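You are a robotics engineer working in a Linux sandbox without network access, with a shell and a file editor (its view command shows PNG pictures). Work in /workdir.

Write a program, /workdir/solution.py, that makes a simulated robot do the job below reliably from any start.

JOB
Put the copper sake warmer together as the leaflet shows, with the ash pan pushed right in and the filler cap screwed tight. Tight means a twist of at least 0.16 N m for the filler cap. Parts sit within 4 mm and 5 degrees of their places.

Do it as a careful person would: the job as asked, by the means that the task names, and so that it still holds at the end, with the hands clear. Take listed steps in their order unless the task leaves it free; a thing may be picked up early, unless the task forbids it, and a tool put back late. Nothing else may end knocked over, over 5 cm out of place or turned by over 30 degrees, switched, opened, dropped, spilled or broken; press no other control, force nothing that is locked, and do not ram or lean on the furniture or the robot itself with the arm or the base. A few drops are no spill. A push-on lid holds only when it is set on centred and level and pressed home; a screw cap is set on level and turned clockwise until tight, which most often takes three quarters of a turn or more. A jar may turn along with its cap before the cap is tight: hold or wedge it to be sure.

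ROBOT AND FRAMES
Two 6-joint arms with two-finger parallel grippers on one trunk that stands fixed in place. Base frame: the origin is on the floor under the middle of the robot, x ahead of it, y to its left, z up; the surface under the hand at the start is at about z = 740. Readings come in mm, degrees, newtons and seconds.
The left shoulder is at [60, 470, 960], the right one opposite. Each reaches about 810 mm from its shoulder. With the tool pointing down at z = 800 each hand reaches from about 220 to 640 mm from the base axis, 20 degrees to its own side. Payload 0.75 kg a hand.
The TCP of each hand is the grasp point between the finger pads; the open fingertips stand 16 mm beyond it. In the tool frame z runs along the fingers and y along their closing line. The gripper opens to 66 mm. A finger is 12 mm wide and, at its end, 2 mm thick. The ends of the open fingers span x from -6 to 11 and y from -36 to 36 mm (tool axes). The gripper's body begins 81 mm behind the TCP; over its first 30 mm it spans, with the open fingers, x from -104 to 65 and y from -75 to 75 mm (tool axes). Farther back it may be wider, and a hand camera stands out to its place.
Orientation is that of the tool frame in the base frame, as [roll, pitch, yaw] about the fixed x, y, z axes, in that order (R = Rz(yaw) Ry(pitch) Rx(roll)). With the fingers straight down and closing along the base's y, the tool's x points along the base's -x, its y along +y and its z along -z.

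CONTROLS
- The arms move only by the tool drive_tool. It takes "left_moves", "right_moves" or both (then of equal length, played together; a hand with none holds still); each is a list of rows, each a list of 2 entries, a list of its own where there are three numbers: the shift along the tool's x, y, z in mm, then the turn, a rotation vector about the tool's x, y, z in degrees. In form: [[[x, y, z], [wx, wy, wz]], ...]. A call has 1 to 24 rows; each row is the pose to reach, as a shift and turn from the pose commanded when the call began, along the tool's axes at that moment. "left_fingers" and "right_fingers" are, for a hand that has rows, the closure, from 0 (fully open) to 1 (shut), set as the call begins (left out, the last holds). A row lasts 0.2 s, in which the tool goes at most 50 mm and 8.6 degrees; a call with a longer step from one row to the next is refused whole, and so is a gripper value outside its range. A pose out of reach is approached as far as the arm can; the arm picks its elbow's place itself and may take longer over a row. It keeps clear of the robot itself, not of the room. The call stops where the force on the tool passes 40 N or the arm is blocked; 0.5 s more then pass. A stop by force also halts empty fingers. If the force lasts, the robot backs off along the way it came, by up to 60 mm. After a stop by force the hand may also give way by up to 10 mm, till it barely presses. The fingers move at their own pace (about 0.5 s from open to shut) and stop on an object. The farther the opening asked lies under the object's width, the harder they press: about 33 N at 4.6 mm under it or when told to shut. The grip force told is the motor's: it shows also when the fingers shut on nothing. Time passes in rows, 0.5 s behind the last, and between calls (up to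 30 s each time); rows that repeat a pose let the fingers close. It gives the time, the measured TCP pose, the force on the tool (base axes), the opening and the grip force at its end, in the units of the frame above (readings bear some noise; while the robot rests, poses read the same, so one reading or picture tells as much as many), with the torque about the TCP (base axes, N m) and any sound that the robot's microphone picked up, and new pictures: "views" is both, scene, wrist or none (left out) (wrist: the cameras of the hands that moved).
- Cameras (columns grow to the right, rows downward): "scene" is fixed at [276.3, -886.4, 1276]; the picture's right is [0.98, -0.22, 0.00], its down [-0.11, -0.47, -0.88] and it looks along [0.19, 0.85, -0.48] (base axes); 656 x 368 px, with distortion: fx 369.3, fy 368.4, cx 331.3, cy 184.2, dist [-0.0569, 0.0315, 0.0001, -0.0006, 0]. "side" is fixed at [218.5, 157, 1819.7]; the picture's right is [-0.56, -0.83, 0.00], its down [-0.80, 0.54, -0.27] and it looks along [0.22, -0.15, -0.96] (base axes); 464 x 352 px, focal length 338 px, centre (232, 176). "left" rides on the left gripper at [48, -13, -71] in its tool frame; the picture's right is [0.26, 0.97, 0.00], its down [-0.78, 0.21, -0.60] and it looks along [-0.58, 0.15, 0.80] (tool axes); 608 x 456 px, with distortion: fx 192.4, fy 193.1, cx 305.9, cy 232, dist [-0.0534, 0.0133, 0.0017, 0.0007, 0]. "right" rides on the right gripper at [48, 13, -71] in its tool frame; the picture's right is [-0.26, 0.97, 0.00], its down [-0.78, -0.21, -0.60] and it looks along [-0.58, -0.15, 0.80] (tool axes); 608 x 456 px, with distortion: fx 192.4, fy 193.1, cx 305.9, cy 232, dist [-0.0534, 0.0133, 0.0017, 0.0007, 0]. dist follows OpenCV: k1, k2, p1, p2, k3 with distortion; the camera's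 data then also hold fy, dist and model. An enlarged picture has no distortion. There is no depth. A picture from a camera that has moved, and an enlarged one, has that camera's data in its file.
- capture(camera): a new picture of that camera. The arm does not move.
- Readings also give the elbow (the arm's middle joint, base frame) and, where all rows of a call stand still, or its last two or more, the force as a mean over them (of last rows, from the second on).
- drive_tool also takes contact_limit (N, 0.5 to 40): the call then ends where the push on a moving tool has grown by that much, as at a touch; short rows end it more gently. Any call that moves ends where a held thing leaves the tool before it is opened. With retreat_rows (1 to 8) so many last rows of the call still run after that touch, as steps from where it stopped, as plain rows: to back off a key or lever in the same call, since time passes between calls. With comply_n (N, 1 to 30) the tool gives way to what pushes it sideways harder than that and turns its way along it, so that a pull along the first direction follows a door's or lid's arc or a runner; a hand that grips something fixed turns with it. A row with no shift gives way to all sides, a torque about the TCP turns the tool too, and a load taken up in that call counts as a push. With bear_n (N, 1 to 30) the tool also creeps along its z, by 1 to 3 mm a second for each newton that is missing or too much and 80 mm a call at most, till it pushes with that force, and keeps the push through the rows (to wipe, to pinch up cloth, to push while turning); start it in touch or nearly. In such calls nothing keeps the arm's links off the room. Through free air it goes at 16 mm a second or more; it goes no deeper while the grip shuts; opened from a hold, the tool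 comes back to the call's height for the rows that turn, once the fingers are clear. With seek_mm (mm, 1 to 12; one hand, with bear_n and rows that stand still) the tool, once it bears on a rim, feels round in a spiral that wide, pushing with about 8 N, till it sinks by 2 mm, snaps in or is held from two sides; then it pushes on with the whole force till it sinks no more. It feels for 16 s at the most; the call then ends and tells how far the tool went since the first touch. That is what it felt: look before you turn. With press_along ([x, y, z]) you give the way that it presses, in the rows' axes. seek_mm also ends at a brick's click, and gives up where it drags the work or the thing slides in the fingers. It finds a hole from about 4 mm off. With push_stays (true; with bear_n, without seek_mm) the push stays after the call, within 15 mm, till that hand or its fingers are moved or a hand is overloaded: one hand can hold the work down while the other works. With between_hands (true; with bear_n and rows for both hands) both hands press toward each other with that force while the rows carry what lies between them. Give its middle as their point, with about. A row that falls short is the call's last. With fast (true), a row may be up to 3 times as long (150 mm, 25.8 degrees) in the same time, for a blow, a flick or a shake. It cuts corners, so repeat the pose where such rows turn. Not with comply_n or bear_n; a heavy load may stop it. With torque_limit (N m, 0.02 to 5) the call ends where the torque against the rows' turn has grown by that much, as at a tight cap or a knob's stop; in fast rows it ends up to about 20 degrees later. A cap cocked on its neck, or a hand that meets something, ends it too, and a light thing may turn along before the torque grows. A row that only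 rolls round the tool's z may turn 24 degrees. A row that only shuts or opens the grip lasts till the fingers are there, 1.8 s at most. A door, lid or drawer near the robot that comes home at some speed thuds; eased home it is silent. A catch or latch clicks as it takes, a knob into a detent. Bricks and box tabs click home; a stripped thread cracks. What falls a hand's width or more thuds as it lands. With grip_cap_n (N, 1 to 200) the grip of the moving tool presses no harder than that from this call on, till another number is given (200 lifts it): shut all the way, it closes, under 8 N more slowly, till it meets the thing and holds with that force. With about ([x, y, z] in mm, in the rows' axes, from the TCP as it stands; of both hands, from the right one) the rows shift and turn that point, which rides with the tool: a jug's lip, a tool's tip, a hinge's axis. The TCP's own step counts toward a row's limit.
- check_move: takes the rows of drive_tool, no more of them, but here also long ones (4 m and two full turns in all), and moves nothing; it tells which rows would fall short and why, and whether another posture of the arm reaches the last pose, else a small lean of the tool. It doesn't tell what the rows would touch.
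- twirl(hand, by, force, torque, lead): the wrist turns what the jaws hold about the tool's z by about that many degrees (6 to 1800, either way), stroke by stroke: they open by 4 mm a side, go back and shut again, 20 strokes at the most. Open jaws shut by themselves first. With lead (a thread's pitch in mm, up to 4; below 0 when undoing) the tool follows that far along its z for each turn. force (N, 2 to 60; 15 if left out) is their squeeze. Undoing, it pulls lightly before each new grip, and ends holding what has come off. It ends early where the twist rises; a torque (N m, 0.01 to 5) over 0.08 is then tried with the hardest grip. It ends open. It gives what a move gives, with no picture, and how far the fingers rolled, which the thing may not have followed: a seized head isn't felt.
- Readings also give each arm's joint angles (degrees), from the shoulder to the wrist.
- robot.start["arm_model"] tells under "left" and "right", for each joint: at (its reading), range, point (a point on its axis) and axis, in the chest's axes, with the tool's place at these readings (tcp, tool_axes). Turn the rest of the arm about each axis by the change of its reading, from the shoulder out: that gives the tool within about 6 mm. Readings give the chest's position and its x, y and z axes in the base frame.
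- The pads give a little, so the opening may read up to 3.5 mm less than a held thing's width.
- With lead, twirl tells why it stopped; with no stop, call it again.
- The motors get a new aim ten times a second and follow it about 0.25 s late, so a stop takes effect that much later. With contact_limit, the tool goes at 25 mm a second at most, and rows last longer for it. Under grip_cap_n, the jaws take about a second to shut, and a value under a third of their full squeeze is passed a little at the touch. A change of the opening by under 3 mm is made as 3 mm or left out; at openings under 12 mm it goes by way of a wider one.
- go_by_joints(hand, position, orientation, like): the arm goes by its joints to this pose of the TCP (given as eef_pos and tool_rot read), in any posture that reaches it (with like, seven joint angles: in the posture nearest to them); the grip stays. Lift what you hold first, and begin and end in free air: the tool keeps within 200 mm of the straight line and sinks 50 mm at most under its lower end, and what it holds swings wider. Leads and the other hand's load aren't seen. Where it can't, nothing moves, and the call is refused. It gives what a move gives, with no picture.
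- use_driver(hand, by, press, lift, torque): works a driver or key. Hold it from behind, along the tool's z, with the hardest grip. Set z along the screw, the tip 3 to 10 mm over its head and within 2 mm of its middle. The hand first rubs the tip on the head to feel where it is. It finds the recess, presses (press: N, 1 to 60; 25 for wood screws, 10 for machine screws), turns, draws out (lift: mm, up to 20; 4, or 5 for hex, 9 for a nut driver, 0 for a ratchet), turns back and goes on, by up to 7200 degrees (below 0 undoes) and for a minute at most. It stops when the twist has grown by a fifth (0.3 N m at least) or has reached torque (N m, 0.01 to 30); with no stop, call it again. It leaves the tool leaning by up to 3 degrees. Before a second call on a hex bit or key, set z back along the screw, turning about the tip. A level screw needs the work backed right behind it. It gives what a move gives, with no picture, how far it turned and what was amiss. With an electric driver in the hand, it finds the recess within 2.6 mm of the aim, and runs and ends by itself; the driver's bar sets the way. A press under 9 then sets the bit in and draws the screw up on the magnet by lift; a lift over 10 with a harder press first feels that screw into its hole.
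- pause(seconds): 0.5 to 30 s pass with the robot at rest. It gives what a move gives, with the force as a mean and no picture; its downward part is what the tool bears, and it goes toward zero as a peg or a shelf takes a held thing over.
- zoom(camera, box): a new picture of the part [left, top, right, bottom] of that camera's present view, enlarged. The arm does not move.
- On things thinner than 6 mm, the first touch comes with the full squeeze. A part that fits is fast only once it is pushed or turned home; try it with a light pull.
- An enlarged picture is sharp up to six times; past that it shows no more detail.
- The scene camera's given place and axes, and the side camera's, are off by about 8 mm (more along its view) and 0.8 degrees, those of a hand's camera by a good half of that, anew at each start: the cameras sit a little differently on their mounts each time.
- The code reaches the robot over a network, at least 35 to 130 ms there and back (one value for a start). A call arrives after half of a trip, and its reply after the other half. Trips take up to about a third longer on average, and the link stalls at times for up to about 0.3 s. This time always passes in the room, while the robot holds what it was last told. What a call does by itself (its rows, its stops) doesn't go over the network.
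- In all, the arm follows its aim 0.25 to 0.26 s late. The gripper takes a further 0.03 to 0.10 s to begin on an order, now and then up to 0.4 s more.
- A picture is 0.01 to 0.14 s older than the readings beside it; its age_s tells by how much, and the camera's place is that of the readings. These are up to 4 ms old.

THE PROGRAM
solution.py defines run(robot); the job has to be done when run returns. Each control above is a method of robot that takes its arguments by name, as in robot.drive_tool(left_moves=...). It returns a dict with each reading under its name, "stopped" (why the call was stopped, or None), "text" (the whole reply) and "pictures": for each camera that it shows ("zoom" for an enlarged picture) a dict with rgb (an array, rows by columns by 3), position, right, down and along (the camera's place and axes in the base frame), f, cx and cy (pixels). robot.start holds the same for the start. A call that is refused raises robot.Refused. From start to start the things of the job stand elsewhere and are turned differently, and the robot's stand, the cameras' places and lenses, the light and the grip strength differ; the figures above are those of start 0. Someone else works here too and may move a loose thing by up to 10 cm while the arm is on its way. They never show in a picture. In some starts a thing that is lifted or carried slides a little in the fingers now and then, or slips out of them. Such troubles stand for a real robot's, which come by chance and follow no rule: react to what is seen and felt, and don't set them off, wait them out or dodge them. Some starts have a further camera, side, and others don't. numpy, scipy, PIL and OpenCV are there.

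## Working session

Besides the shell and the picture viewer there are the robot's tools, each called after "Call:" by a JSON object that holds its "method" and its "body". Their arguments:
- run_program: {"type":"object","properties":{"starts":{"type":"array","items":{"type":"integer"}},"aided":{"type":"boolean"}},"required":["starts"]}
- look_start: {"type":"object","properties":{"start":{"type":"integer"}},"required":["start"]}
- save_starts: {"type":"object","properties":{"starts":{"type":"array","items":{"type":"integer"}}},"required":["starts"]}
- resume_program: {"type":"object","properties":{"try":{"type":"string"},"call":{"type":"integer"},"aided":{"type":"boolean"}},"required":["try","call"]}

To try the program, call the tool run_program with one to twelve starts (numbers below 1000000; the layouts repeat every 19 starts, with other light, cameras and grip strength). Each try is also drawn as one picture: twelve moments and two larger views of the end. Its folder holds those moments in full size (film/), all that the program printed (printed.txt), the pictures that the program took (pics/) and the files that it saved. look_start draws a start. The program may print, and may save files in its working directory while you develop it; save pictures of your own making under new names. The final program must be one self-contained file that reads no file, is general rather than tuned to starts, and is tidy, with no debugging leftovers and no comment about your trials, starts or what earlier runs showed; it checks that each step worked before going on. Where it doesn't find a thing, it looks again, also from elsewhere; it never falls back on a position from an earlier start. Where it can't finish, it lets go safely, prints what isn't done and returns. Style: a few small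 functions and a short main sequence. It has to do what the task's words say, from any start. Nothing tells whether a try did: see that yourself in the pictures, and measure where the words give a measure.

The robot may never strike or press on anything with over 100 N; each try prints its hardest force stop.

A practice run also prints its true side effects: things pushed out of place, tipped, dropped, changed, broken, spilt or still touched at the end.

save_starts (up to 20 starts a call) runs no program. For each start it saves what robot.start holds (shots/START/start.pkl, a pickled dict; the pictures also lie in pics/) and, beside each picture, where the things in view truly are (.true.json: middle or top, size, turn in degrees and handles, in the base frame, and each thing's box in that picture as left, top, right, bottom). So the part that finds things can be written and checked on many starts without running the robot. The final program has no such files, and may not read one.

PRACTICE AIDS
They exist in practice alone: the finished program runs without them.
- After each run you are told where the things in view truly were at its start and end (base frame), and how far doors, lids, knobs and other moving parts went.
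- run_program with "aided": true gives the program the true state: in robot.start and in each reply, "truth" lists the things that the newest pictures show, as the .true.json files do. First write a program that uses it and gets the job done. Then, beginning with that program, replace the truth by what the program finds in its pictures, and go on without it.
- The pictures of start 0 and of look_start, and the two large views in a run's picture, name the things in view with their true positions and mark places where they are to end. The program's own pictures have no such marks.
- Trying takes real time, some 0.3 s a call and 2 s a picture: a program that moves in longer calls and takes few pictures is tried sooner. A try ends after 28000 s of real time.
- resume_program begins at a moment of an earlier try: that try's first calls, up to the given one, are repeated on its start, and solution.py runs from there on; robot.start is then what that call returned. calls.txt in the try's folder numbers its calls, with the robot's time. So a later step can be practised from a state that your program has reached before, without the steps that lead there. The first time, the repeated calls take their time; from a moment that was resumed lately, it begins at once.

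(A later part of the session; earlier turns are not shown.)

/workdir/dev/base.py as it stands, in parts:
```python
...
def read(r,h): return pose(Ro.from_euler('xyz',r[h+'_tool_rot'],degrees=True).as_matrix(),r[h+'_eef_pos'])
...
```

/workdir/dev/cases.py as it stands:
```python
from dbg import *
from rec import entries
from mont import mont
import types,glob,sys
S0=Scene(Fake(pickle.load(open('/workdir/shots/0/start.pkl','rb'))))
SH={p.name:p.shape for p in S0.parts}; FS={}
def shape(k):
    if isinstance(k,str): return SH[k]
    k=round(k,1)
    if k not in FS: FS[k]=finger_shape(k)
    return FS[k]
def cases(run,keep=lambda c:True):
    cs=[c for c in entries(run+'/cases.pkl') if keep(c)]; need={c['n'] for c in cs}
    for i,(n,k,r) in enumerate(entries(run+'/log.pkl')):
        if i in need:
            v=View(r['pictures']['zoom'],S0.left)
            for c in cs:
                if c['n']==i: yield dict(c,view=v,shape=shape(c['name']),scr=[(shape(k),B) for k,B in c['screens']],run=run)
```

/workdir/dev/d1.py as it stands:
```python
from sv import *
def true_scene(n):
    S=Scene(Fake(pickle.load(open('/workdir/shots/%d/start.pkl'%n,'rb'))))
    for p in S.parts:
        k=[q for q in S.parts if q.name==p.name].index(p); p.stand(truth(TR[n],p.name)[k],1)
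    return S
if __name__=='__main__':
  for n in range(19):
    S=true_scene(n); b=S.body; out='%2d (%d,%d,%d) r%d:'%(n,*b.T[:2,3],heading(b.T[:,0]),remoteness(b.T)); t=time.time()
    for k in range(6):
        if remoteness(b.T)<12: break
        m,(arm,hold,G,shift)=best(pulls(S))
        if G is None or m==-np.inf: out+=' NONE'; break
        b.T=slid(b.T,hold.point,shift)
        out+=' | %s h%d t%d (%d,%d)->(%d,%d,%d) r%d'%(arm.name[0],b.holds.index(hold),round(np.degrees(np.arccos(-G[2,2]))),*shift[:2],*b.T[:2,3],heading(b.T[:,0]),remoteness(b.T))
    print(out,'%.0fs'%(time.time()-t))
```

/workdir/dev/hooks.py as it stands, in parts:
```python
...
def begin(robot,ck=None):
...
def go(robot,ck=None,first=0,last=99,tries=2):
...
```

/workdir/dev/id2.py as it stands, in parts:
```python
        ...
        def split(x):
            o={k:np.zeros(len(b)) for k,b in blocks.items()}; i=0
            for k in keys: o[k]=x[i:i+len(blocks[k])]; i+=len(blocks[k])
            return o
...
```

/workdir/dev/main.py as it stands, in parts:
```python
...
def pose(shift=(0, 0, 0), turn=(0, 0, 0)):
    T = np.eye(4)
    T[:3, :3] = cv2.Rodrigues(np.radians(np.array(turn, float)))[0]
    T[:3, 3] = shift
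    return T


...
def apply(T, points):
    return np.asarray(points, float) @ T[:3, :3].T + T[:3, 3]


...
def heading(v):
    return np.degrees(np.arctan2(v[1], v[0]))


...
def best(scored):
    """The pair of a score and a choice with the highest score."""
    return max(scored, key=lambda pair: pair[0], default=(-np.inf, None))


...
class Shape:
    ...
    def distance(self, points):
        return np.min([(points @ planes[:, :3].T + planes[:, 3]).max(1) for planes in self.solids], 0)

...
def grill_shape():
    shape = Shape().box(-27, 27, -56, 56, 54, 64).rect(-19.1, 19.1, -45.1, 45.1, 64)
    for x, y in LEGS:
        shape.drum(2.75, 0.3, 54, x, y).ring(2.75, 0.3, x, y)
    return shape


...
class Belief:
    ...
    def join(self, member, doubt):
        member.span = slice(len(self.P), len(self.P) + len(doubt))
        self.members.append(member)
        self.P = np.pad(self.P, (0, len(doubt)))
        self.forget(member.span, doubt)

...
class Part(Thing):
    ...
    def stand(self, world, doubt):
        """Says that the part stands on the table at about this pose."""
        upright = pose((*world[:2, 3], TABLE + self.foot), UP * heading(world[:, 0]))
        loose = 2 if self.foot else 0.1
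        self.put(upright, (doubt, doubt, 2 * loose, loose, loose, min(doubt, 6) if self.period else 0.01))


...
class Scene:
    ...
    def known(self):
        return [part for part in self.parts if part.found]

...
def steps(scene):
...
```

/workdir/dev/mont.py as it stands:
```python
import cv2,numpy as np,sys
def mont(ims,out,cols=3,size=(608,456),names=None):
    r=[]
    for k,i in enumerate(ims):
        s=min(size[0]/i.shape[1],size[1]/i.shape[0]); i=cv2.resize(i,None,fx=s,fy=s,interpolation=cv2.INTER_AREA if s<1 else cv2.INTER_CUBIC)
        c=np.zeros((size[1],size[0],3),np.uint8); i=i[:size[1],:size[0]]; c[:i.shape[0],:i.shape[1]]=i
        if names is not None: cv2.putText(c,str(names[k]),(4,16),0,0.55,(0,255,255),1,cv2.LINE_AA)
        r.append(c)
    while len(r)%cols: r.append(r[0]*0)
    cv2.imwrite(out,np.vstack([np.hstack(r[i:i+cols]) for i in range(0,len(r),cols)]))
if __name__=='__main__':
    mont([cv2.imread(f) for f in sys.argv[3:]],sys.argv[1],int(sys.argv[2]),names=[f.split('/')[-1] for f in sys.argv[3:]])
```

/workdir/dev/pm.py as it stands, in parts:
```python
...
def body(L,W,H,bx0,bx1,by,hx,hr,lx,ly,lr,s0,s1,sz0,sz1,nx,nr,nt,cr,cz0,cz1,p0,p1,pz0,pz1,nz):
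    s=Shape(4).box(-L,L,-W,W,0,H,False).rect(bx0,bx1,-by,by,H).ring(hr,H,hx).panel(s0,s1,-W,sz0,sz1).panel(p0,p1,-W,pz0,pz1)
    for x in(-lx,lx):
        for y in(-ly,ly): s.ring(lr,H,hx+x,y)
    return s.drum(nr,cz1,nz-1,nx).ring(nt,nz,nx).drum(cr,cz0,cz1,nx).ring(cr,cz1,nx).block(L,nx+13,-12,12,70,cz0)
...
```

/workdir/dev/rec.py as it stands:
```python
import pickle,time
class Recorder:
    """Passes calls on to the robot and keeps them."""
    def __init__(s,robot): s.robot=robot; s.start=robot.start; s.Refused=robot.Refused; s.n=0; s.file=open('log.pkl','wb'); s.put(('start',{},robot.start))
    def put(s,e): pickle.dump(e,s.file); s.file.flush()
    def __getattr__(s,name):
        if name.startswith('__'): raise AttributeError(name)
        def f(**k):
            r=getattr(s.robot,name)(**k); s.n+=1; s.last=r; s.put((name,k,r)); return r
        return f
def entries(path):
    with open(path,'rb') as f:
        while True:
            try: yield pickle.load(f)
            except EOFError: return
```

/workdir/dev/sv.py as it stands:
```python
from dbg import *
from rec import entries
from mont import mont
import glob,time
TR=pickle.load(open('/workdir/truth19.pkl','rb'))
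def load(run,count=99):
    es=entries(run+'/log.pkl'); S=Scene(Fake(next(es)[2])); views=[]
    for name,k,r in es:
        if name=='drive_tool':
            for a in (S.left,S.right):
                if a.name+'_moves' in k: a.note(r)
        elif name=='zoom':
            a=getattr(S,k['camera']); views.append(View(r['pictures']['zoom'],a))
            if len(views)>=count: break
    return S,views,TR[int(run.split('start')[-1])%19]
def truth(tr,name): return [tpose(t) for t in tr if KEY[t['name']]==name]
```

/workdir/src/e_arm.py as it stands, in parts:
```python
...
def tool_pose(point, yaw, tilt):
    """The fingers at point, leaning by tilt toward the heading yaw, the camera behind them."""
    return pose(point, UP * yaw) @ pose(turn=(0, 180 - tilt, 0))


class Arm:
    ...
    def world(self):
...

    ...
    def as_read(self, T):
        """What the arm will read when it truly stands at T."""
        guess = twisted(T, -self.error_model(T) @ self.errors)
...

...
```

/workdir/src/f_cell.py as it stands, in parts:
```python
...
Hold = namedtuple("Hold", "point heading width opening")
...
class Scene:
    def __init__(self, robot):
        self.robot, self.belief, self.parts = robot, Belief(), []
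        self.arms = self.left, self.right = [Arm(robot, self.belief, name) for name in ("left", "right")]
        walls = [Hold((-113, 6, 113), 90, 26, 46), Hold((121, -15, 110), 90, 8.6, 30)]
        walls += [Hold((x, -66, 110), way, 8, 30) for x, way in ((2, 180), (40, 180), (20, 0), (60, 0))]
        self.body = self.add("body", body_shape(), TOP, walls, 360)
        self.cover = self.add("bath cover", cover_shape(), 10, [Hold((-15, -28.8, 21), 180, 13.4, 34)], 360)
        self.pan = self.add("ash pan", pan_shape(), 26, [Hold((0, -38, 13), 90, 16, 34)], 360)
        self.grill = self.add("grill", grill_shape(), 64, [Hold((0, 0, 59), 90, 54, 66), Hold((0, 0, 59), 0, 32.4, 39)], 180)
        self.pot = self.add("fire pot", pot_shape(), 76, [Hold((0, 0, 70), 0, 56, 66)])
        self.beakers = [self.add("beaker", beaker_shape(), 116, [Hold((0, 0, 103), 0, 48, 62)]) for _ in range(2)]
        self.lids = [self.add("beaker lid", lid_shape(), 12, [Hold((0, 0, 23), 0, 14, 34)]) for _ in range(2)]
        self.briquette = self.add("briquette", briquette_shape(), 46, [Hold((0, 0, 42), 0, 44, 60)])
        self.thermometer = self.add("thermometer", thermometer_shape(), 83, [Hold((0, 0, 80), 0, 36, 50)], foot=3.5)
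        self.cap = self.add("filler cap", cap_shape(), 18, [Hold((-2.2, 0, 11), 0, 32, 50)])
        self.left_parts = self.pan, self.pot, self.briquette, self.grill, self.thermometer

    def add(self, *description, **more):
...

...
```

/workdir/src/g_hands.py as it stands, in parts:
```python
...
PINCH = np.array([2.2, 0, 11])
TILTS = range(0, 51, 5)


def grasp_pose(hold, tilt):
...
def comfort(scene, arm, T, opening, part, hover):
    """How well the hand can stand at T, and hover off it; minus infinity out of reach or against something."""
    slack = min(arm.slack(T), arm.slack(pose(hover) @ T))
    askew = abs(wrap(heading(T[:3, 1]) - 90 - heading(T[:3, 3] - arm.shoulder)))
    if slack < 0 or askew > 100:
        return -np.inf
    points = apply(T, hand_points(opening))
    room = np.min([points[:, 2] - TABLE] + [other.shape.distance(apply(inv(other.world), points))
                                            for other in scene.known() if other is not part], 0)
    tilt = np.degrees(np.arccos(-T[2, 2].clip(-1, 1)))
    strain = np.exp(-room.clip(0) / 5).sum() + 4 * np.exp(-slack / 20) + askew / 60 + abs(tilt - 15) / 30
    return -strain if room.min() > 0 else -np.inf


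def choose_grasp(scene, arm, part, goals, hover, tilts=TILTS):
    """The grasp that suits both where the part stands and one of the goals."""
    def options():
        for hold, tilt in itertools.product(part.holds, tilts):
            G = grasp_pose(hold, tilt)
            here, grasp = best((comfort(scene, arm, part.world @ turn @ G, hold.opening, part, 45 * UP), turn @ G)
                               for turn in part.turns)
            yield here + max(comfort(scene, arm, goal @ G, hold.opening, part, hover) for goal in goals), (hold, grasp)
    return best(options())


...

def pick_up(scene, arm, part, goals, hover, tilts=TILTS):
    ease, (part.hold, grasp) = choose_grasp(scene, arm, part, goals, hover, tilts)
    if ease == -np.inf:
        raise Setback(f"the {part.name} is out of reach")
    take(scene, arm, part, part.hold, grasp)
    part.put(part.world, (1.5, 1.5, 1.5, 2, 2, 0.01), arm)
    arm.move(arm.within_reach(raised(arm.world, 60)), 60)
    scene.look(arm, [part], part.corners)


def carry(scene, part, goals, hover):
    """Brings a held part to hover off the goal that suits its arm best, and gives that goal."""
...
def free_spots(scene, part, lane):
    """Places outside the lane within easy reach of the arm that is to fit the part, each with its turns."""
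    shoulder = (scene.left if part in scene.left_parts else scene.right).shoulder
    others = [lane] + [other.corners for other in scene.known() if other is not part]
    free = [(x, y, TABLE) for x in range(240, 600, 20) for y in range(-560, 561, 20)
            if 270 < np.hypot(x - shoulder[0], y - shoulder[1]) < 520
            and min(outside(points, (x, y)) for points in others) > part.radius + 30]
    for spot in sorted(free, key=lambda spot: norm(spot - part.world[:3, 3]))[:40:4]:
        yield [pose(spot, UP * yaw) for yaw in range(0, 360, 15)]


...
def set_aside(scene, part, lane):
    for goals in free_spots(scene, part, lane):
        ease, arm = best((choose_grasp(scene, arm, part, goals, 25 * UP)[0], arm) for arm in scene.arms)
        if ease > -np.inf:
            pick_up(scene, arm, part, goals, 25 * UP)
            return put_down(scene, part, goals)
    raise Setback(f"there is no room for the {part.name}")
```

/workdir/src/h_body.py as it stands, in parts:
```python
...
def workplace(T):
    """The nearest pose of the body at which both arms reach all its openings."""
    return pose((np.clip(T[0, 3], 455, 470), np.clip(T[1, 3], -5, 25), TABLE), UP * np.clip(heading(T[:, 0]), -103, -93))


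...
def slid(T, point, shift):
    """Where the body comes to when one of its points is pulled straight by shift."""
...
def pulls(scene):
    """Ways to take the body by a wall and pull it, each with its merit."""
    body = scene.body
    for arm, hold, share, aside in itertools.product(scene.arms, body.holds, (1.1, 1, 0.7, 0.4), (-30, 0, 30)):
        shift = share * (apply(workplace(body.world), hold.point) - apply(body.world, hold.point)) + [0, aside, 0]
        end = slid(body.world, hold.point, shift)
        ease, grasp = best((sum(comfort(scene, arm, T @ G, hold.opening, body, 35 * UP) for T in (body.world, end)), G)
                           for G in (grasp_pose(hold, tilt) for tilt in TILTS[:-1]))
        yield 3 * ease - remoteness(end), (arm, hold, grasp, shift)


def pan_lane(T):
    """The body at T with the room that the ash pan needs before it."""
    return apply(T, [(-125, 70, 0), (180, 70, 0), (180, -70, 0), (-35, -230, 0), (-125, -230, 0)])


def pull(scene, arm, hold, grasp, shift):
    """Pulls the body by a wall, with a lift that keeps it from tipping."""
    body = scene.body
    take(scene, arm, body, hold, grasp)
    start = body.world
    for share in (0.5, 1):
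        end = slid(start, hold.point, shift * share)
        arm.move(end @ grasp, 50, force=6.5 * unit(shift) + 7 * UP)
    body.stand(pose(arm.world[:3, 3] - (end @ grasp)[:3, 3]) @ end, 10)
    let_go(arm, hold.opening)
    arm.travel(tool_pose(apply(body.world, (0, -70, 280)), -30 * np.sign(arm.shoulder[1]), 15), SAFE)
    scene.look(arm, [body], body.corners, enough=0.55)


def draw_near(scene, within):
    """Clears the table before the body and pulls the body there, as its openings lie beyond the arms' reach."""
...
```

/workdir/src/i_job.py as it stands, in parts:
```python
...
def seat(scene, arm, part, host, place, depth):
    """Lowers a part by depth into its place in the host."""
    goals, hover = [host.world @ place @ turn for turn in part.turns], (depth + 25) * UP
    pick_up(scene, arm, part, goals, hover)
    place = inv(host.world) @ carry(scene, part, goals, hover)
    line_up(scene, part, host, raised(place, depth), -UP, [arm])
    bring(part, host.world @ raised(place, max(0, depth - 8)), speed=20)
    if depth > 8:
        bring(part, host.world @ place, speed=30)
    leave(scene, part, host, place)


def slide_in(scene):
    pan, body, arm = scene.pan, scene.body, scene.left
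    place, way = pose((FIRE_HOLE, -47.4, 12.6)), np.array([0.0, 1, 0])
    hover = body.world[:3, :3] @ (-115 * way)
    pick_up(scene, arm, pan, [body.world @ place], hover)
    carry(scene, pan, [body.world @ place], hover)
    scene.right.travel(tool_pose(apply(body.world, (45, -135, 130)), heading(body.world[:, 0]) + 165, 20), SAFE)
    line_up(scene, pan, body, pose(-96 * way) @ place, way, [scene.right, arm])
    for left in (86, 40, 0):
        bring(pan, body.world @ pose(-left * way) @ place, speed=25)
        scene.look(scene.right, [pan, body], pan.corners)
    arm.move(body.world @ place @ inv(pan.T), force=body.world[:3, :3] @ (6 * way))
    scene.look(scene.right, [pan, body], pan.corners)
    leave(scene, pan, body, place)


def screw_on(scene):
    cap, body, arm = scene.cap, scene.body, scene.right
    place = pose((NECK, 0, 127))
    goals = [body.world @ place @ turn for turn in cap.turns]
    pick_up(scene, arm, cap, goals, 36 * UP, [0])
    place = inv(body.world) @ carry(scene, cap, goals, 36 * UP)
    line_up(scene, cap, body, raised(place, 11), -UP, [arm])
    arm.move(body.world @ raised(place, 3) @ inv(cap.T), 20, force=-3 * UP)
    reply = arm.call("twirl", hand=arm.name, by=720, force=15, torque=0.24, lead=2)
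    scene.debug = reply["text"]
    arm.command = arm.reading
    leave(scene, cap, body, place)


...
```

View /workdir/pics/a.png

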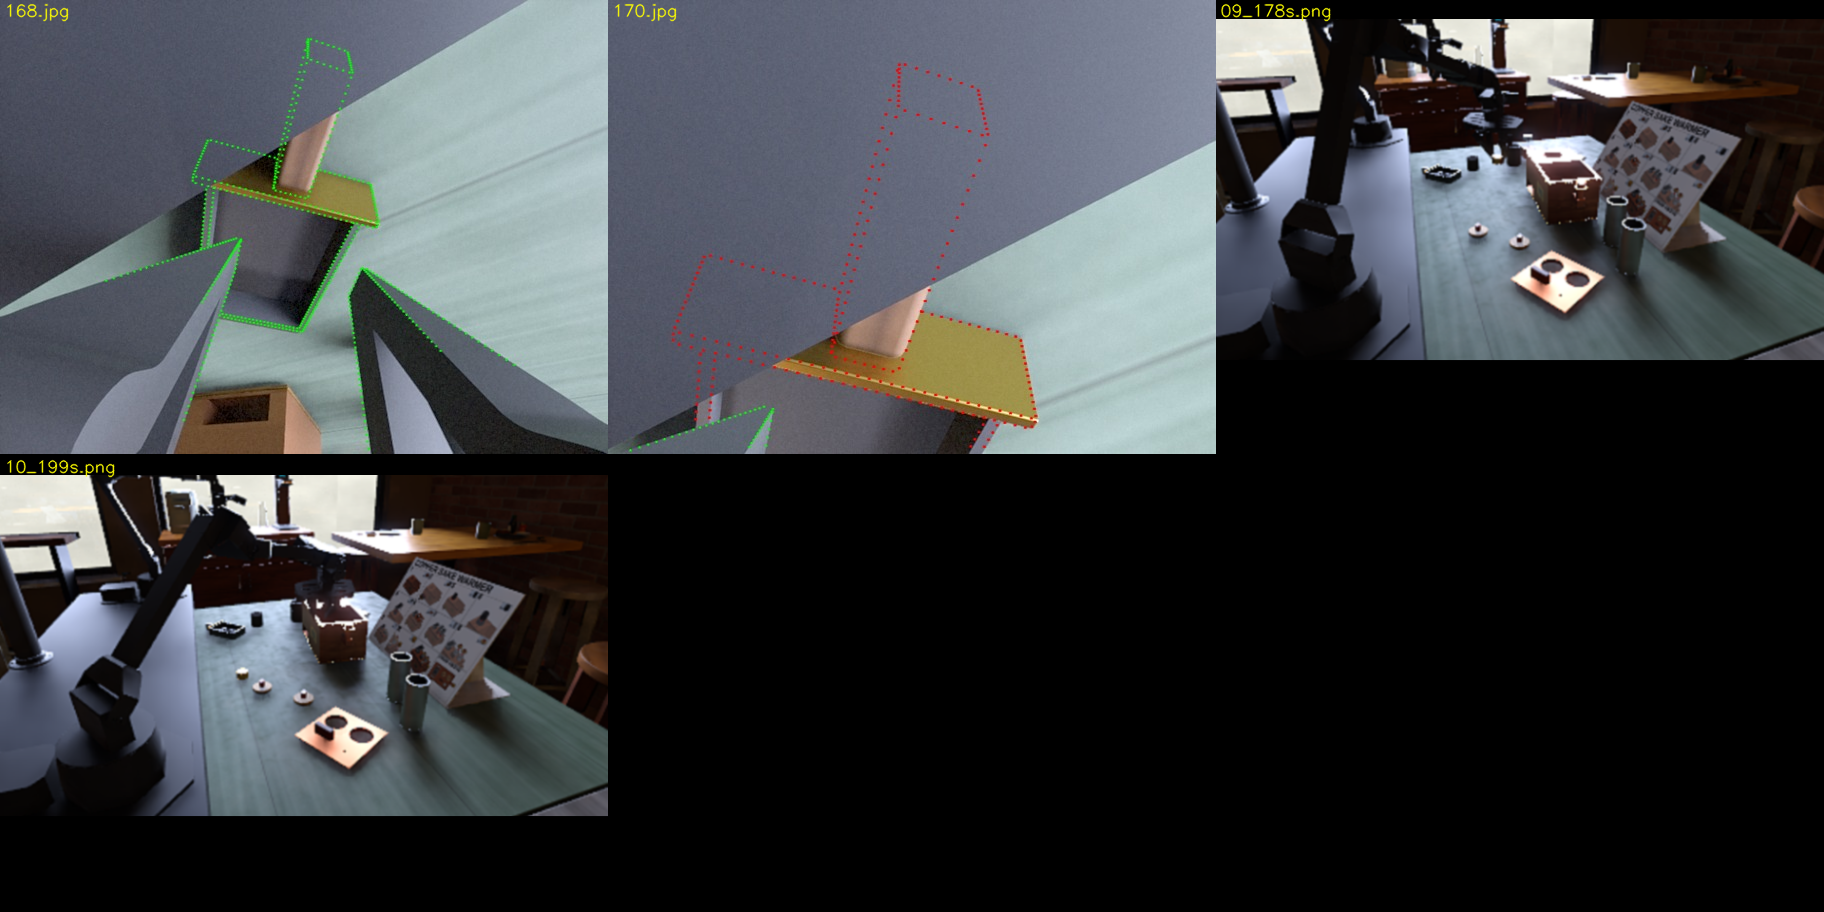

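```bash
cd /workdir/dev; python3 - <<'E'
from cases import *
for c in cases('/workdir/runs/016_start4',lambda c:c['name']=='ash pan'):
    v=c['view']; px={4:[(100,252),(525,0)],6:[(165,366),(607,142)]}[c['n']]
    print(c['n'],c['cam'][:3,3],c['cam'][:3,:3]@(c['cam'][:3,:3].T@UP))
    for z in (810,820,830,840):
        o=[]
        for p in px:
            d=c['cam'][:3,:3]@np.r_[(np.array(p)-v.centre)/v.f,1]; o.append((c['cam'][:3,3]+d*(z-c['cam'][2,3])/d[2])[:2])
        print(z,*o)
from rec import entries
for i,(n,k,r) in enumerate(entries('/workdir/runs/016_start4/log.pkl')):
    if i==5: print(r['text'][-400:])
E
```

```text
4 [152.15 327.03 891.58] [ 0. -0.  1.]
810 [182.67 230.23] [183.05 353.67]
820 [178.93 242.1 ] [179.26 350.41]
830 [175.19 253.96] [175.47 347.14]
840 [171.45 265.83] [171.69 343.87]
6 [151.7  327.48 876.32] [ 0. -0.  1.]
810 [186.59 289.12] [187.04 341.69]
820 [181.33 294.9 ] [181.71 339.55]
830 [176.07 300.69] [176.38 337.41]
840 [170.81 306.47] [171.05 335.26]
6 [151.7  327.48 876.32] [ 0. -0.  1.]
810 [186.59 289.12] [187.04 341.69]
820 [181.33 294.9 ] [181.71 339.55]
830 [176.07 300.69] [176.38 337.41]
840 [170.81 306.47] [171.05 335.26]
2, 177.3]
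right_wrist_force: [2.1, -0.4, 0.1]
right_wrist_torque: [0.01, -0.03, 0.01]
right_width: 30.2
right_grasp_force: 0.1
right_joint angles: [0.3, -23.5, 0.0, 115.1, 0.2, 85.2, 2.9]
right_elbow: [-5.0, -470.1, 1259.0]
left joints allow a turn about the tool's z of: [0.0, -70.0]
chest position: [-0.0, -0.2, 960.0]
chest axes: [[1.0, 0.0, 0.0], [0.0, 1.0, 0.0], [0.0, 0.0, 1.0]]
stops so far: 2
```

```bash
cd /workdir; cat > solution.py <<'E'
import sys; sys.path.insert(0,'/workdir/dev')
from hooks import *
def run(robot):
    S=begin(robot,'/workdir/runs/015_start4/ck_1.pkl'); a=S.left
    for z,tilt,hd in((775,10,-13),(775,20,-13),(775,30,-13),(765,15,-45),(765,0,-45),(800,20,-13)):
        out=''
        for x in range(220,310,10):
            T=a.as_read(tool_pose((x,142,z),hd,tilt))
            r=robot.check_move(left_moves=[gap(a.command,T).reshape(2,3).tolist()])
            t=r['text']; out+='x' if 'short' in t and 'no row' not in t.lower() else '.'
            if (x in(220,300)) and tilt==10: print(t[:200])
        print(z,tilt,hd,out)
E
```

```text
(no output)
```

Call:
{"method": "resume_program", "body": {"try": "015_start4", "call": 164}}

```text
start 4: the program ran to its end; ended at 289 s after 54 calls; force stops 0; side effects: none; picture: runs/017_start4/film.png
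truly, at the start (base frame, mm): copper warmer body middle [585.0, -84.0, 809.0], turned -96.0 degrees; ash pan middle [399.0, 166.0, 755.0], turned -66.0 degrees; iron fire pot middle [551.0, 287.0, 778.0], turned -85.0 degrees; charcoal briquette middle [395.0, 285.0, 763.0], turned -81.0 degrees; snack grill middle [715.0, 158.0, 772.0], turned 28.0 degrees; bath cover middle [446.0, -384.0, 757.0], turned -60.0 degrees; tin beaker middle [628.0, -295.0, 798.0], turned -101.0 degrees; beaker lid middle [399.0, -130.0, 754.0], turned -91.0 degrees; tin beaker middle [604.0, -397.0, 798.0], turned -63.0 degrees; beaker lid middle [434.0, -221.0, 754.0], turned -117.0 degrees; sake thermometer middle [629.0, 354.0, 786.0], turned -90.0 degrees; filler cap middle [406.0, -72.0, 749.0], turned -90.0 degrees
truly, at the end (base frame, mm): copper warmer body middle [454.0, 0.0, 809.0], turned -103.0 degrees; ash pan middle [243.0, 264.0, 755.0], turned -136.0 degrees; iron fire pot middle [551.0, 287.0, 778.0], turned -85.0 degrees; charcoal briquette middle [395.0, 285.0, 763.0], turned -81.0 degrees; snack grill middle [715.0, 158.0, 772.0], turned 28.0 degrees; bath cover middle [446.0, -384.0, 757.0], turned -60.0 degrees; tin beaker middle [628.0, -295.0, 798.0], turned -101.0 degrees; beaker lid middle [304.0, -152.0, 754.0], turned -91.0 degrees; tin beaker middle [604.0, -397.0, 798.0], turned -63.0 degrees; beaker lid middle [410.0, -254.0, 754.0], turned -117.0 degrees; sake thermometer middle [629.0, 354.0, 786.0], turned -90.0 degrees; filler cap middle [268.0, -74.0, 749.0], turned -75.0 degrees
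every row is in reach
every row is in reach
775 10 -13 .........
775 20 -13 xxx......
775 30 -13 xxxxx....
765 15 -45 xx.......
765 0 -45 x........
800 20 -13 .........
```

```bash
cd /workdir; python3 - <<'E'
s=open('src/g_hands.py').read()
s=s.replace('''    room = np.min([points[:, 2] - TABLE] + [other.shape.distance(apply(inv(other.world), points))
                                            for other in scene.known() if other is not part], 0)
''','''    robot = [np.maximum(*(points[:, ::2] - STAND).T), norm((points - arm.shoulder)[:, :2], axis=1) - 140]
    others = [other.shape.distance(apply(inv(other.world), points)) for other in scene.known() if other is not part]
    room = np.min([points[:, 2] - TABLE] + robot + others, 0)
''')
s=s.replace('''TILTS = range(0, 51, 5)
''','''TILTS = range(0, 51, 5)
STAND = (170, 840)  # x and z of the front edge of the robot's stand
''')
s=s.replace('range(240, 600, 20)','range(280, 600, 20)').replace('if 270 < np.hypot','if 340 < np.hypot')
open('src/g_hands.py','w').write(s)
s=open('src/h_body.py').read()
s=s.replace('455, 470','465, 480')
open('src/h_body.py','w').write(s)
E
cat > dev/d2.py <<'E'
from d1 import *
def true(n):
    S=true_scene(n)
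    for p in S.parts: p.found=True
    return S
def feas(S):
    out=[]
    def seat(scene,arm,part,host,place,depth,tilts=TILTS):
        goals=[host.world@place@t for t in part.turns]
        e,c=choose_grasp(S,arm,part,goals,(depth+25)*UP if np.isscalar(depth) else depth,tilts)
        out.append('%s:%s'%(part.name[:2],'NONE' if e==-np.inf else '%.0f/t%.0f%s'%(-e,np.degrees(np.arccos(-c[1][2,2])),'*'*part.holds.index(c[0]))))
        part.put(host.world@place,[1]*6,host)
    M.seat=seat
    M.slide_in=lambda S:seat(S,S.left,S.pan,S.body,pose((FIRE_HOLE,-47.4,12.6)),S.body.world[:3,:3]@[0,-115,0])
    M.screw_on=lambda S:seat(S,S.right,S.cap,S.body,pose((NECK,0,127)),11,[0])
    for k,(n,f) in enumerate(M.steps(S)):
        if k: f()
    return ' '.join(out)
def fake_moves(S):
    log=[]
    def pick_up(scene,arm,part,goals,hover,tilts=TILTS):
        e,(part.hold,G)=choose_grasp(scene,arm,part,goals,hover,tilts); part.carrier=arm; part.T=inv(G); log.append(arm.name[0]+part.name[:2])
    def put_down(scene,part,goals):
        arm=part.carrier
        part.stand(best((comfort(scene, arm, g @ inv(part.T), part.hold.opening, part, 25*UP), g) for g in goals)[1],1)
    def pull(scene,arm,hold,grasp,shift):
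        S.body.T=slid(S.body.T,hold.point,shift); log.append('%s%d'%(arm.name[0].upper(),S.body.holds.index(hold)))
    M.pick_up=pick_up; M.put_down=put_down; M.pull=pull
    return log
if __name__=='__main__':
  for n in range(19):
    S=true(n); log=fake_moves(S); t=time.time(); M.draw_near(S,12)
    print(n,'(%d,%d,%d)'%(*S.body.T[:2,3],heading(S.body.T[:,0])),','.join(log),feas(S),'%.0fs'%(time.time()-t))
E
cd dev; python3 d2.py
```

```text
0 (470,23,-98) las,lgr,rbe,rbe,rfi,R2 as:6/t25 fi:2/t15 br:5/t15 gr:3/t20* ba:4/t20 be:3/t35 be:1/t25 be:3/t30 be:2/t20 th:7/t40 fi:6/t0 3s
1 (476,-3,-103) rbe,rfi,R1,rbe,L0 as:8/t50 fi:2/t20 br:5/t20 gr:6/t50 ba:4/t15 be:2/t30 be:1/t20 be:3/t30 be:2/t15 th:7/t45 fi:5/t0 3s
2 (470,18,-101) las,rbe,rbe,rfi,R2 as:6/t25 fi:2/t15 br:5/t15 gr:8/t50* ba:5/t20 be:3/t35 be:1/t25 be:3/t30 be:2/t20 th:7/t40 fi:5/t0 3s
3 (463,-7,-92) las,lbe,rbe,rfi,L0,R1 as:6/t25 fi:2/t15 br:5/t20 gr:4/t35* ba:3/t15 be:2/t30 be:1/t20 be:3/t25 be:2/t15 th:9/t45 fi:NONE 3s
4 (468,-7,-102) las,rbe,rbe,rfi,R2 as:6/t25 fi:2/t20 br:5/t20 gr:NONE ba:NONE be:2/t30 be:1/t20 be:2/t25 be:2/t15 th:7/t45 fi:6/t0 3s
5 (463,23,-92) las,rbe,rbe,rbe,rfi,L5 as:6/t30 fi:1/t15 br:5/t15 gr:3/t20* ba:4/t20 be:3/t35 be:1/t25 be:3/t35 be:2/t20 th:8/t45 fi:5/t0 3s
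6 (469,20,-97) las,rbe,rfi,R2 as:6/t25 fi:1/t15 br:5/t15 gr:5/t50 ba:4/t20 be:3/t35 be:1/t25 be:3/t30 be:2/t20 th:7/t40 fi:5/t0 2s
7 (464,24,-91) rbe,rbe,rfi,L4 as:6/t30 fi:1/t15 br:5/t15 gr:5/t45* ba:5/t20 be:3/t35 be:1/t25 be:3/t35 be:2/t20 th:8/t45 fi:5/t0 2s
8 (465,-3,-100) las,lgr,rfi,R2,lfi,L0,R3 as:5/t30 fi:2/t20 br:5/t20 gr:4/t25* ba:4/t15 be:2/t30 be:1/t20 be:3/t25 be:2/t15 th:8/t45 fi:6/t0 4s
9 (470,22,-96) las,rbe,rbe,rfi,R2 as:6/t30 fi:2/t15 br:5/t15 gr:4/t30* ba:4/t20 be:4/t40 be:2/t25 be:3/t30 be:2/t20 th:7/t40 fi:6/t0 2s
10 (465,17,-95) las,lbe,rbe,rfi,L5 as:6/t30 fi:2/t15 br:5/t15 gr:3/t20* ba:5/t20 be:3/t45 be:1/t25 be:3/t30 be:2/t20 th:8/t45 fi:5/t0 2s
11 (466,19,-102) las,rbe,rbe,rfi,R2 as:6/t25 fi:2/t15 br:6/t20 gr:5/t45* ba:4/t20 be:2/t35 be:1/t20 be:3/t30 be:2/t15 th:7/t35 fi:5/t0 2s
12 (475,15,-101) las,rbe,rfi,R3 as:6/t25 fi:2/t20 br:5/t20 gr:NONE ba:4/t20 be:3/t35 be:1/t25 be:3/t30 be:2/t20 th:7/t40 fi:5/t0 2s
13 (478,-2,-97) las,rbe,rbe,rfi,L5 as:6/t25 fi:2/t20 br:5/t20 gr:4/t30* ba:4/t15 be:2/t35 be:2/t40 be:3/t30 be:2/t15 th:8/t50 fi:5/t0 2s
14 (479,21,-95) las,rbe,rbe,rfi,R2 as:6/t25 fi:2/t15 br:5/t15 gr:6/t50* ba:5/t20 be:3/t40 be:2/t30 be:3/t35 be:2/t20 th:8/t45 fi:5/t0 2s
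15 (468,20,-102) las,rbe,rfi,R2 as:6/t25 fi:2/t15 br:5/t15 gr:6/t45* ba:NONE be:3/t40 be:1/t25 be:3/t30 be:2/t20 th:7/t40 fi:5/t0 2s
16 (471,-5,-100) las,rbe,rbe,rfi,R3 as:6/t30 fi:2/t20 br:5/t20 gr:5/t35* ba:4/t15 be:2/t30 be:1/t25 be:3/t30 be:2/t15 th:8/t45 fi:6/t0 2s
17 (479,20,-97) las,rbe,rbe,rfi,R2 as:6/t25 fi:2/t15 br:5/t15 gr:4/t25* ba:4/t20 be:3/t40 be:1/t25 be:3/t35 be:2/t20 th:7/t45 fi:5/t0 2s
18 (479,23,-94) las,rbe,rfi,R2 as:6/t25 fi:2/t15 br:6/t20 gr:4/t30* ba:5/t25 be:3/t40 be:2/t30 be:3/t35 be:2/t25 th:8/t45 fi:5/t0 2s
```

```bash
cd /workdir; python3 - <<'E'
s=open('src/g_hands.py').read()
s=s.replace('askew > 100','askew > 135').replace('TILTS = range(0, 51, 5)','TILTS, STEEP_TILTS = range(0, 46, 5), range(0, 66, 5)')
s=s.replace('yield [pose(spot, UP * yaw) for yaw in range(0, 360, 15)]','yield [pose(spot, UP * yaw) @ turn for yaw in ((-125, -95, -65) if part.period else [0]) for turn in part.turns]')
s=s.replace('''choose_grasp(scene, arm, part, goals, 25 * UP)[0]''','''choose_grasp(scene, arm, part, goals, 25 * UP, STEEP_TILTS)[0]''').replace('pick_up(scene, arm, part, goals, 25 * UP)','pick_up(scene, arm, part, goals, 25 * UP, STEEP_TILTS)')
s=s.replace('def choose_grasp(scene, arm, part, goals, hover, tilts=TILTS)','def choose_grasp(scene, arm, part, goals, hover, tilts)').replace('def pick_up(scene, arm, part, goals, hover, tilts=TILTS)','def pick_up(scene, arm, part, goals, hover, tilts)')
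s=s.rstrip()+'''


def pan_lane(T):
    """The body at T with the room that the ash pan needs before it."""
    return apply(T, [(-125, 70, 0), (180, 70, 0), (180, -70, 0), (-35, -230, 0), (-125, -230, 0)])


def fetch(scene, arm, part, host, place, hover, tilts=TILTS):
    """Brings a part to hover off its place in the host, by way of a nearer spot if no grasp suits both ends."""
    goals = [host.world @ place @ turn for turn in part.turns]
    if choose_grasp(scene, arm, part, goals, hover, tilts)[0] == -np.inf:
        set_aside(scene, part, pan_lane(scene.body.world))
    pick_up(scene, arm, part, goals, hover, tilts)
    return inv(host.world) @ carry(scene, part, [host.world @ place @ turn for turn in part.turns], hover)


'''
open('src/g_hands.py','w').write(s)
s=open('src/h_body.py').read()
i=s.index('def pan_lane'); j=s.index('def pull(')
s=s[:i]+s[j:]
s=s.replace('TILTS[:-1]','TILTS').replace('-5, 25','0, 25')
open('src/h_body.py','w').write(s)
s=open('src/i_job.py').read()
s=s.replace('''    goals, hover = [host.world @ place @ turn for turn in part.turns], (depth + 25) * UP
    pick_up(scene, arm, part, goals, hover)
    place = inv(host.world) @ carry(scene, part, goals, hover)
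''','''    place = fetch(scene, arm, part, host, place, (depth + 25) * UP)
''')
s=s.replace('''    hover = body.world[:3, :3] @ (-115 * way)
    pick_up(scene, arm, pan, [body.world @ place], hover)
    carry(scene, pan, [body.world @ place], hover)
''','''    fetch(scene, arm, pan, body, place, body.world[:3, :3] @ (-112 * way))
''')
s=s.replace('''    place = pose((NECK, 0, 127))
    goals = [body.world @ place @ turn for turn in cap.turns]
    pick_up(scene, arm, cap, goals, 36 * UP, [0])
    place = inv(body.world) @ carry(scene, cap, goals, 36 * UP)
''','''    place = fetch(scene, arm, cap, body, pose((NECK, 0, 127)), 36 * UP, [0])
''')
open('src/i_job.py','w').write(s)
s=open('src/f_cell.py').read()
s=s.replace('''        self.grill = self.add("grill", grill_shape(), 64, [Hold((0, 0, 59), 90, 54, 66), Hold((0, 0, 59), 0, 32.4, 39)], 180)''','''        frame = [Hold((0, y, 60), 90, 54, 66) for y in (0, -30)]
        bars = [Hold((-3, y, 63), 0, 32.4, 37) for y in (0, -10, 10)]
        self.grill = self.add("grill", grill_shape(), 64, frame + bars, 180)''')
open('src/f_cell.py','w').write(s)
s=open('dev/d2.py').read()
s=s.replace('''        out.append(''','''        if e==-np.inf:
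            M.set_aside(S,part,pan_lane(S.body.world)); out.append('ASIDE'); e,c=choose_grasp(S,arm,part,goals,(depth+25)*UP,tilts)
        out.append(''').replace("log.append(arm.name[0]+part.name[:2])","log.append(arm.name[0]+part.name[:2]+'%d'%round(np.degrees(np.arccos(-G[2,2]))))").replace("    print(n,","    f=feas(S); print(n,").replace("','.join(log),feas(S),'%.0fs'%(time.time()-t)","','.join(log),' '.join(x for x in f.split() if x[:2] in('gr','ba','AS','th') or 'NONE' in x)")
open('dev/d2.py','w').write(s)
E
cd dev; python3 d2.py; cd ..; cat > solution.py <<'E'
import sys; sys.path.insert(0,'/workdir/dev')
from hooks import *
def run(robot): go(robot,last=1,tries=2)
E
```

```text
0 (471,3,-95) las15,lgr20,rbe15,rbe15,rfi25,R2 gr:2/t15* ba:4/t15 th:8/t45
1 (476,1,-103) rbe15,rfi20,R1,rbe15,L0,las50 ASIDE gr:6/t35* ba:4/t15 th:7/t40
2 (470,23,-102) las15,rbe15,rbe15,rfi15,R2 gr:8/t45**** ba:5/t20 th:7/t35
3 (461,23,-91) las15,lbe15,rbe15,rfi30,L0,R1 gr:4/t35**** ba:4/t20 th:8/t35
4 (467,-3,-103) las15,rbe15,rbe15,rfi15,R2 gr:6/t45* ba:4/t15 th:7/t40
5 (463,23,-92) las15,rbe15,rbe15,rbe15,rfi20,L5 gr:3/t20** ba:4/t20 th:8/t45
6 (479,24,-97) las15,rbe15,rfi15,R2 gr:4/t35* ba:5/t20 th:7/t40
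7 (464,24,-91) rbe15,rbe15,rfi30,L4 gr:4/t45*** ba:5/t20 th:8/t45
8 (463,-1,-100) las15,lgr35,rfi15,R2,lfi15,L0,R3 gr:2/t15* ba:4/t15 th:8/t45
9 (479,25,-96) las15,rbe15,rbe15,rfi25,R2 gr:4/t30**** ba:5/t25 th:7/t40
10 (465,17,-95) las15,lbe15,rbe15,rfi25,L5 gr:2/t20*** ba:5/t20 th:8/t45
11 (478,18,-102) las15,rbe15,rbe15,rfi15,R2 gr:4/t45*** ba:4/t20 th:7/t40
12 (475,20,-102) las15,rbe15,rfi15,R3,lgr65 ASIDE gr:2/t15* ba:4/t20 th:7/t40
13 (469,15,-101) las15,rbe15,rbe15,rfi35,L5 gr:3/t30*** ba:4/t20 th:7/t40
14 (465,6,-93) las15,rbe15,rbe15,rfi20,R2 gr:5/t45**** ba:4/t15 th:8/t45
15 (469,0,-98) las15,rbe15,rfi15,R2 gr:5/t45**** ba:5/t15 th:8/t45
16 (471,-1,-101) las15,rbe15,rbe15,rfi15,R3 gr:5/t35**** ba:4/t15 th:7/t45
17 (479,24,-98) las15,rbe15,rbe15,rfi15,R2 gr:3/t25*** ba:4/t20 th:7/t40
18 (474,18,-105) las15,rbe15,rfi15,R3 gr:4/t30*** ba:4/t20 th:7/t35
```

Call:
{"method": "run_program", "body": {"starts": [9]}}

```text
start 9: the program ran to its end; ended at 367 s after 216 calls; force stops 0; side effects: kd drawer is still touched; picture: runs/018_start9/film.png
truly, at the start (base frame, mm): copper warmer body middle [570.0, -40.0, 809.0], turned -89.0 degrees; ash pan middle [446.0, 184.0, 755.0], turned -87.0 degrees; iron fire pot middle [544.0, 289.0, 778.0], turned -88.0 degrees; charcoal briquette middle [418.0, 310.0, 763.0], turned -64.0 degrees; snack grill middle [643.0, 192.0, 772.0], turned -3.0 degrees; bath cover middle [504.0, -390.0, 757.0], turned -94.0 degrees; tin beaker middle [630.0, -258.0, 798.0], turned -92.0 degrees; beaker lid middle [368.0, -43.0, 754.0], turned -89.0 degrees; tin beaker middle [643.0, -327.0, 798.0], turned -97.0 degrees; beaker lid middle [453.0, -188.0, 754.0], turned -101.0 degrees; sake thermometer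 middle [629.0, 354.0, 786.0], turned -90.0 degrees; filler cap middle [421.0, 61.0, 749.0], turned -90.0 degrees
truly, at the end (base frame, mm): copper warmer body middle [471.0, -18.0, 809.0], turned -107.0 degrees; ash pan middle [364.0, 123.0, 769.0], turned -106.0 degrees; iron fire pot middle [544.0, 289.0, 778.0], turned -88.0 degrees; charcoal briquette middle [418.0, 310.0, 763.0], turned -64.0 degrees; snack grill middle [643.0, 192.0, 772.0], turned -3.0 degrees; bath cover middle [504.0, -390.0, 757.0], turned -94.0 degrees; tin beaker middle [630.0, -258.0, 798.0], turned -92.0 degrees; beaker lid middle [283.0, -98.0, 754.0], turned -89.0 degrees; tin beaker middle [643.0, -327.0, 798.0], turned -97.0 degrees; beaker lid middle [464.0, -239.0, 754.0], turned -101.0 degrees; sake thermometer middle [629.0, 354.0, 786.0], turned -90.0 degrees; filler cap middle [324.0, -159.0, 749.0], turned -105.0 degrees
setback 1 the ash pan is not where it was
setback 1 the body is not where it was
FAILED Missing('the body is not where it was')
```

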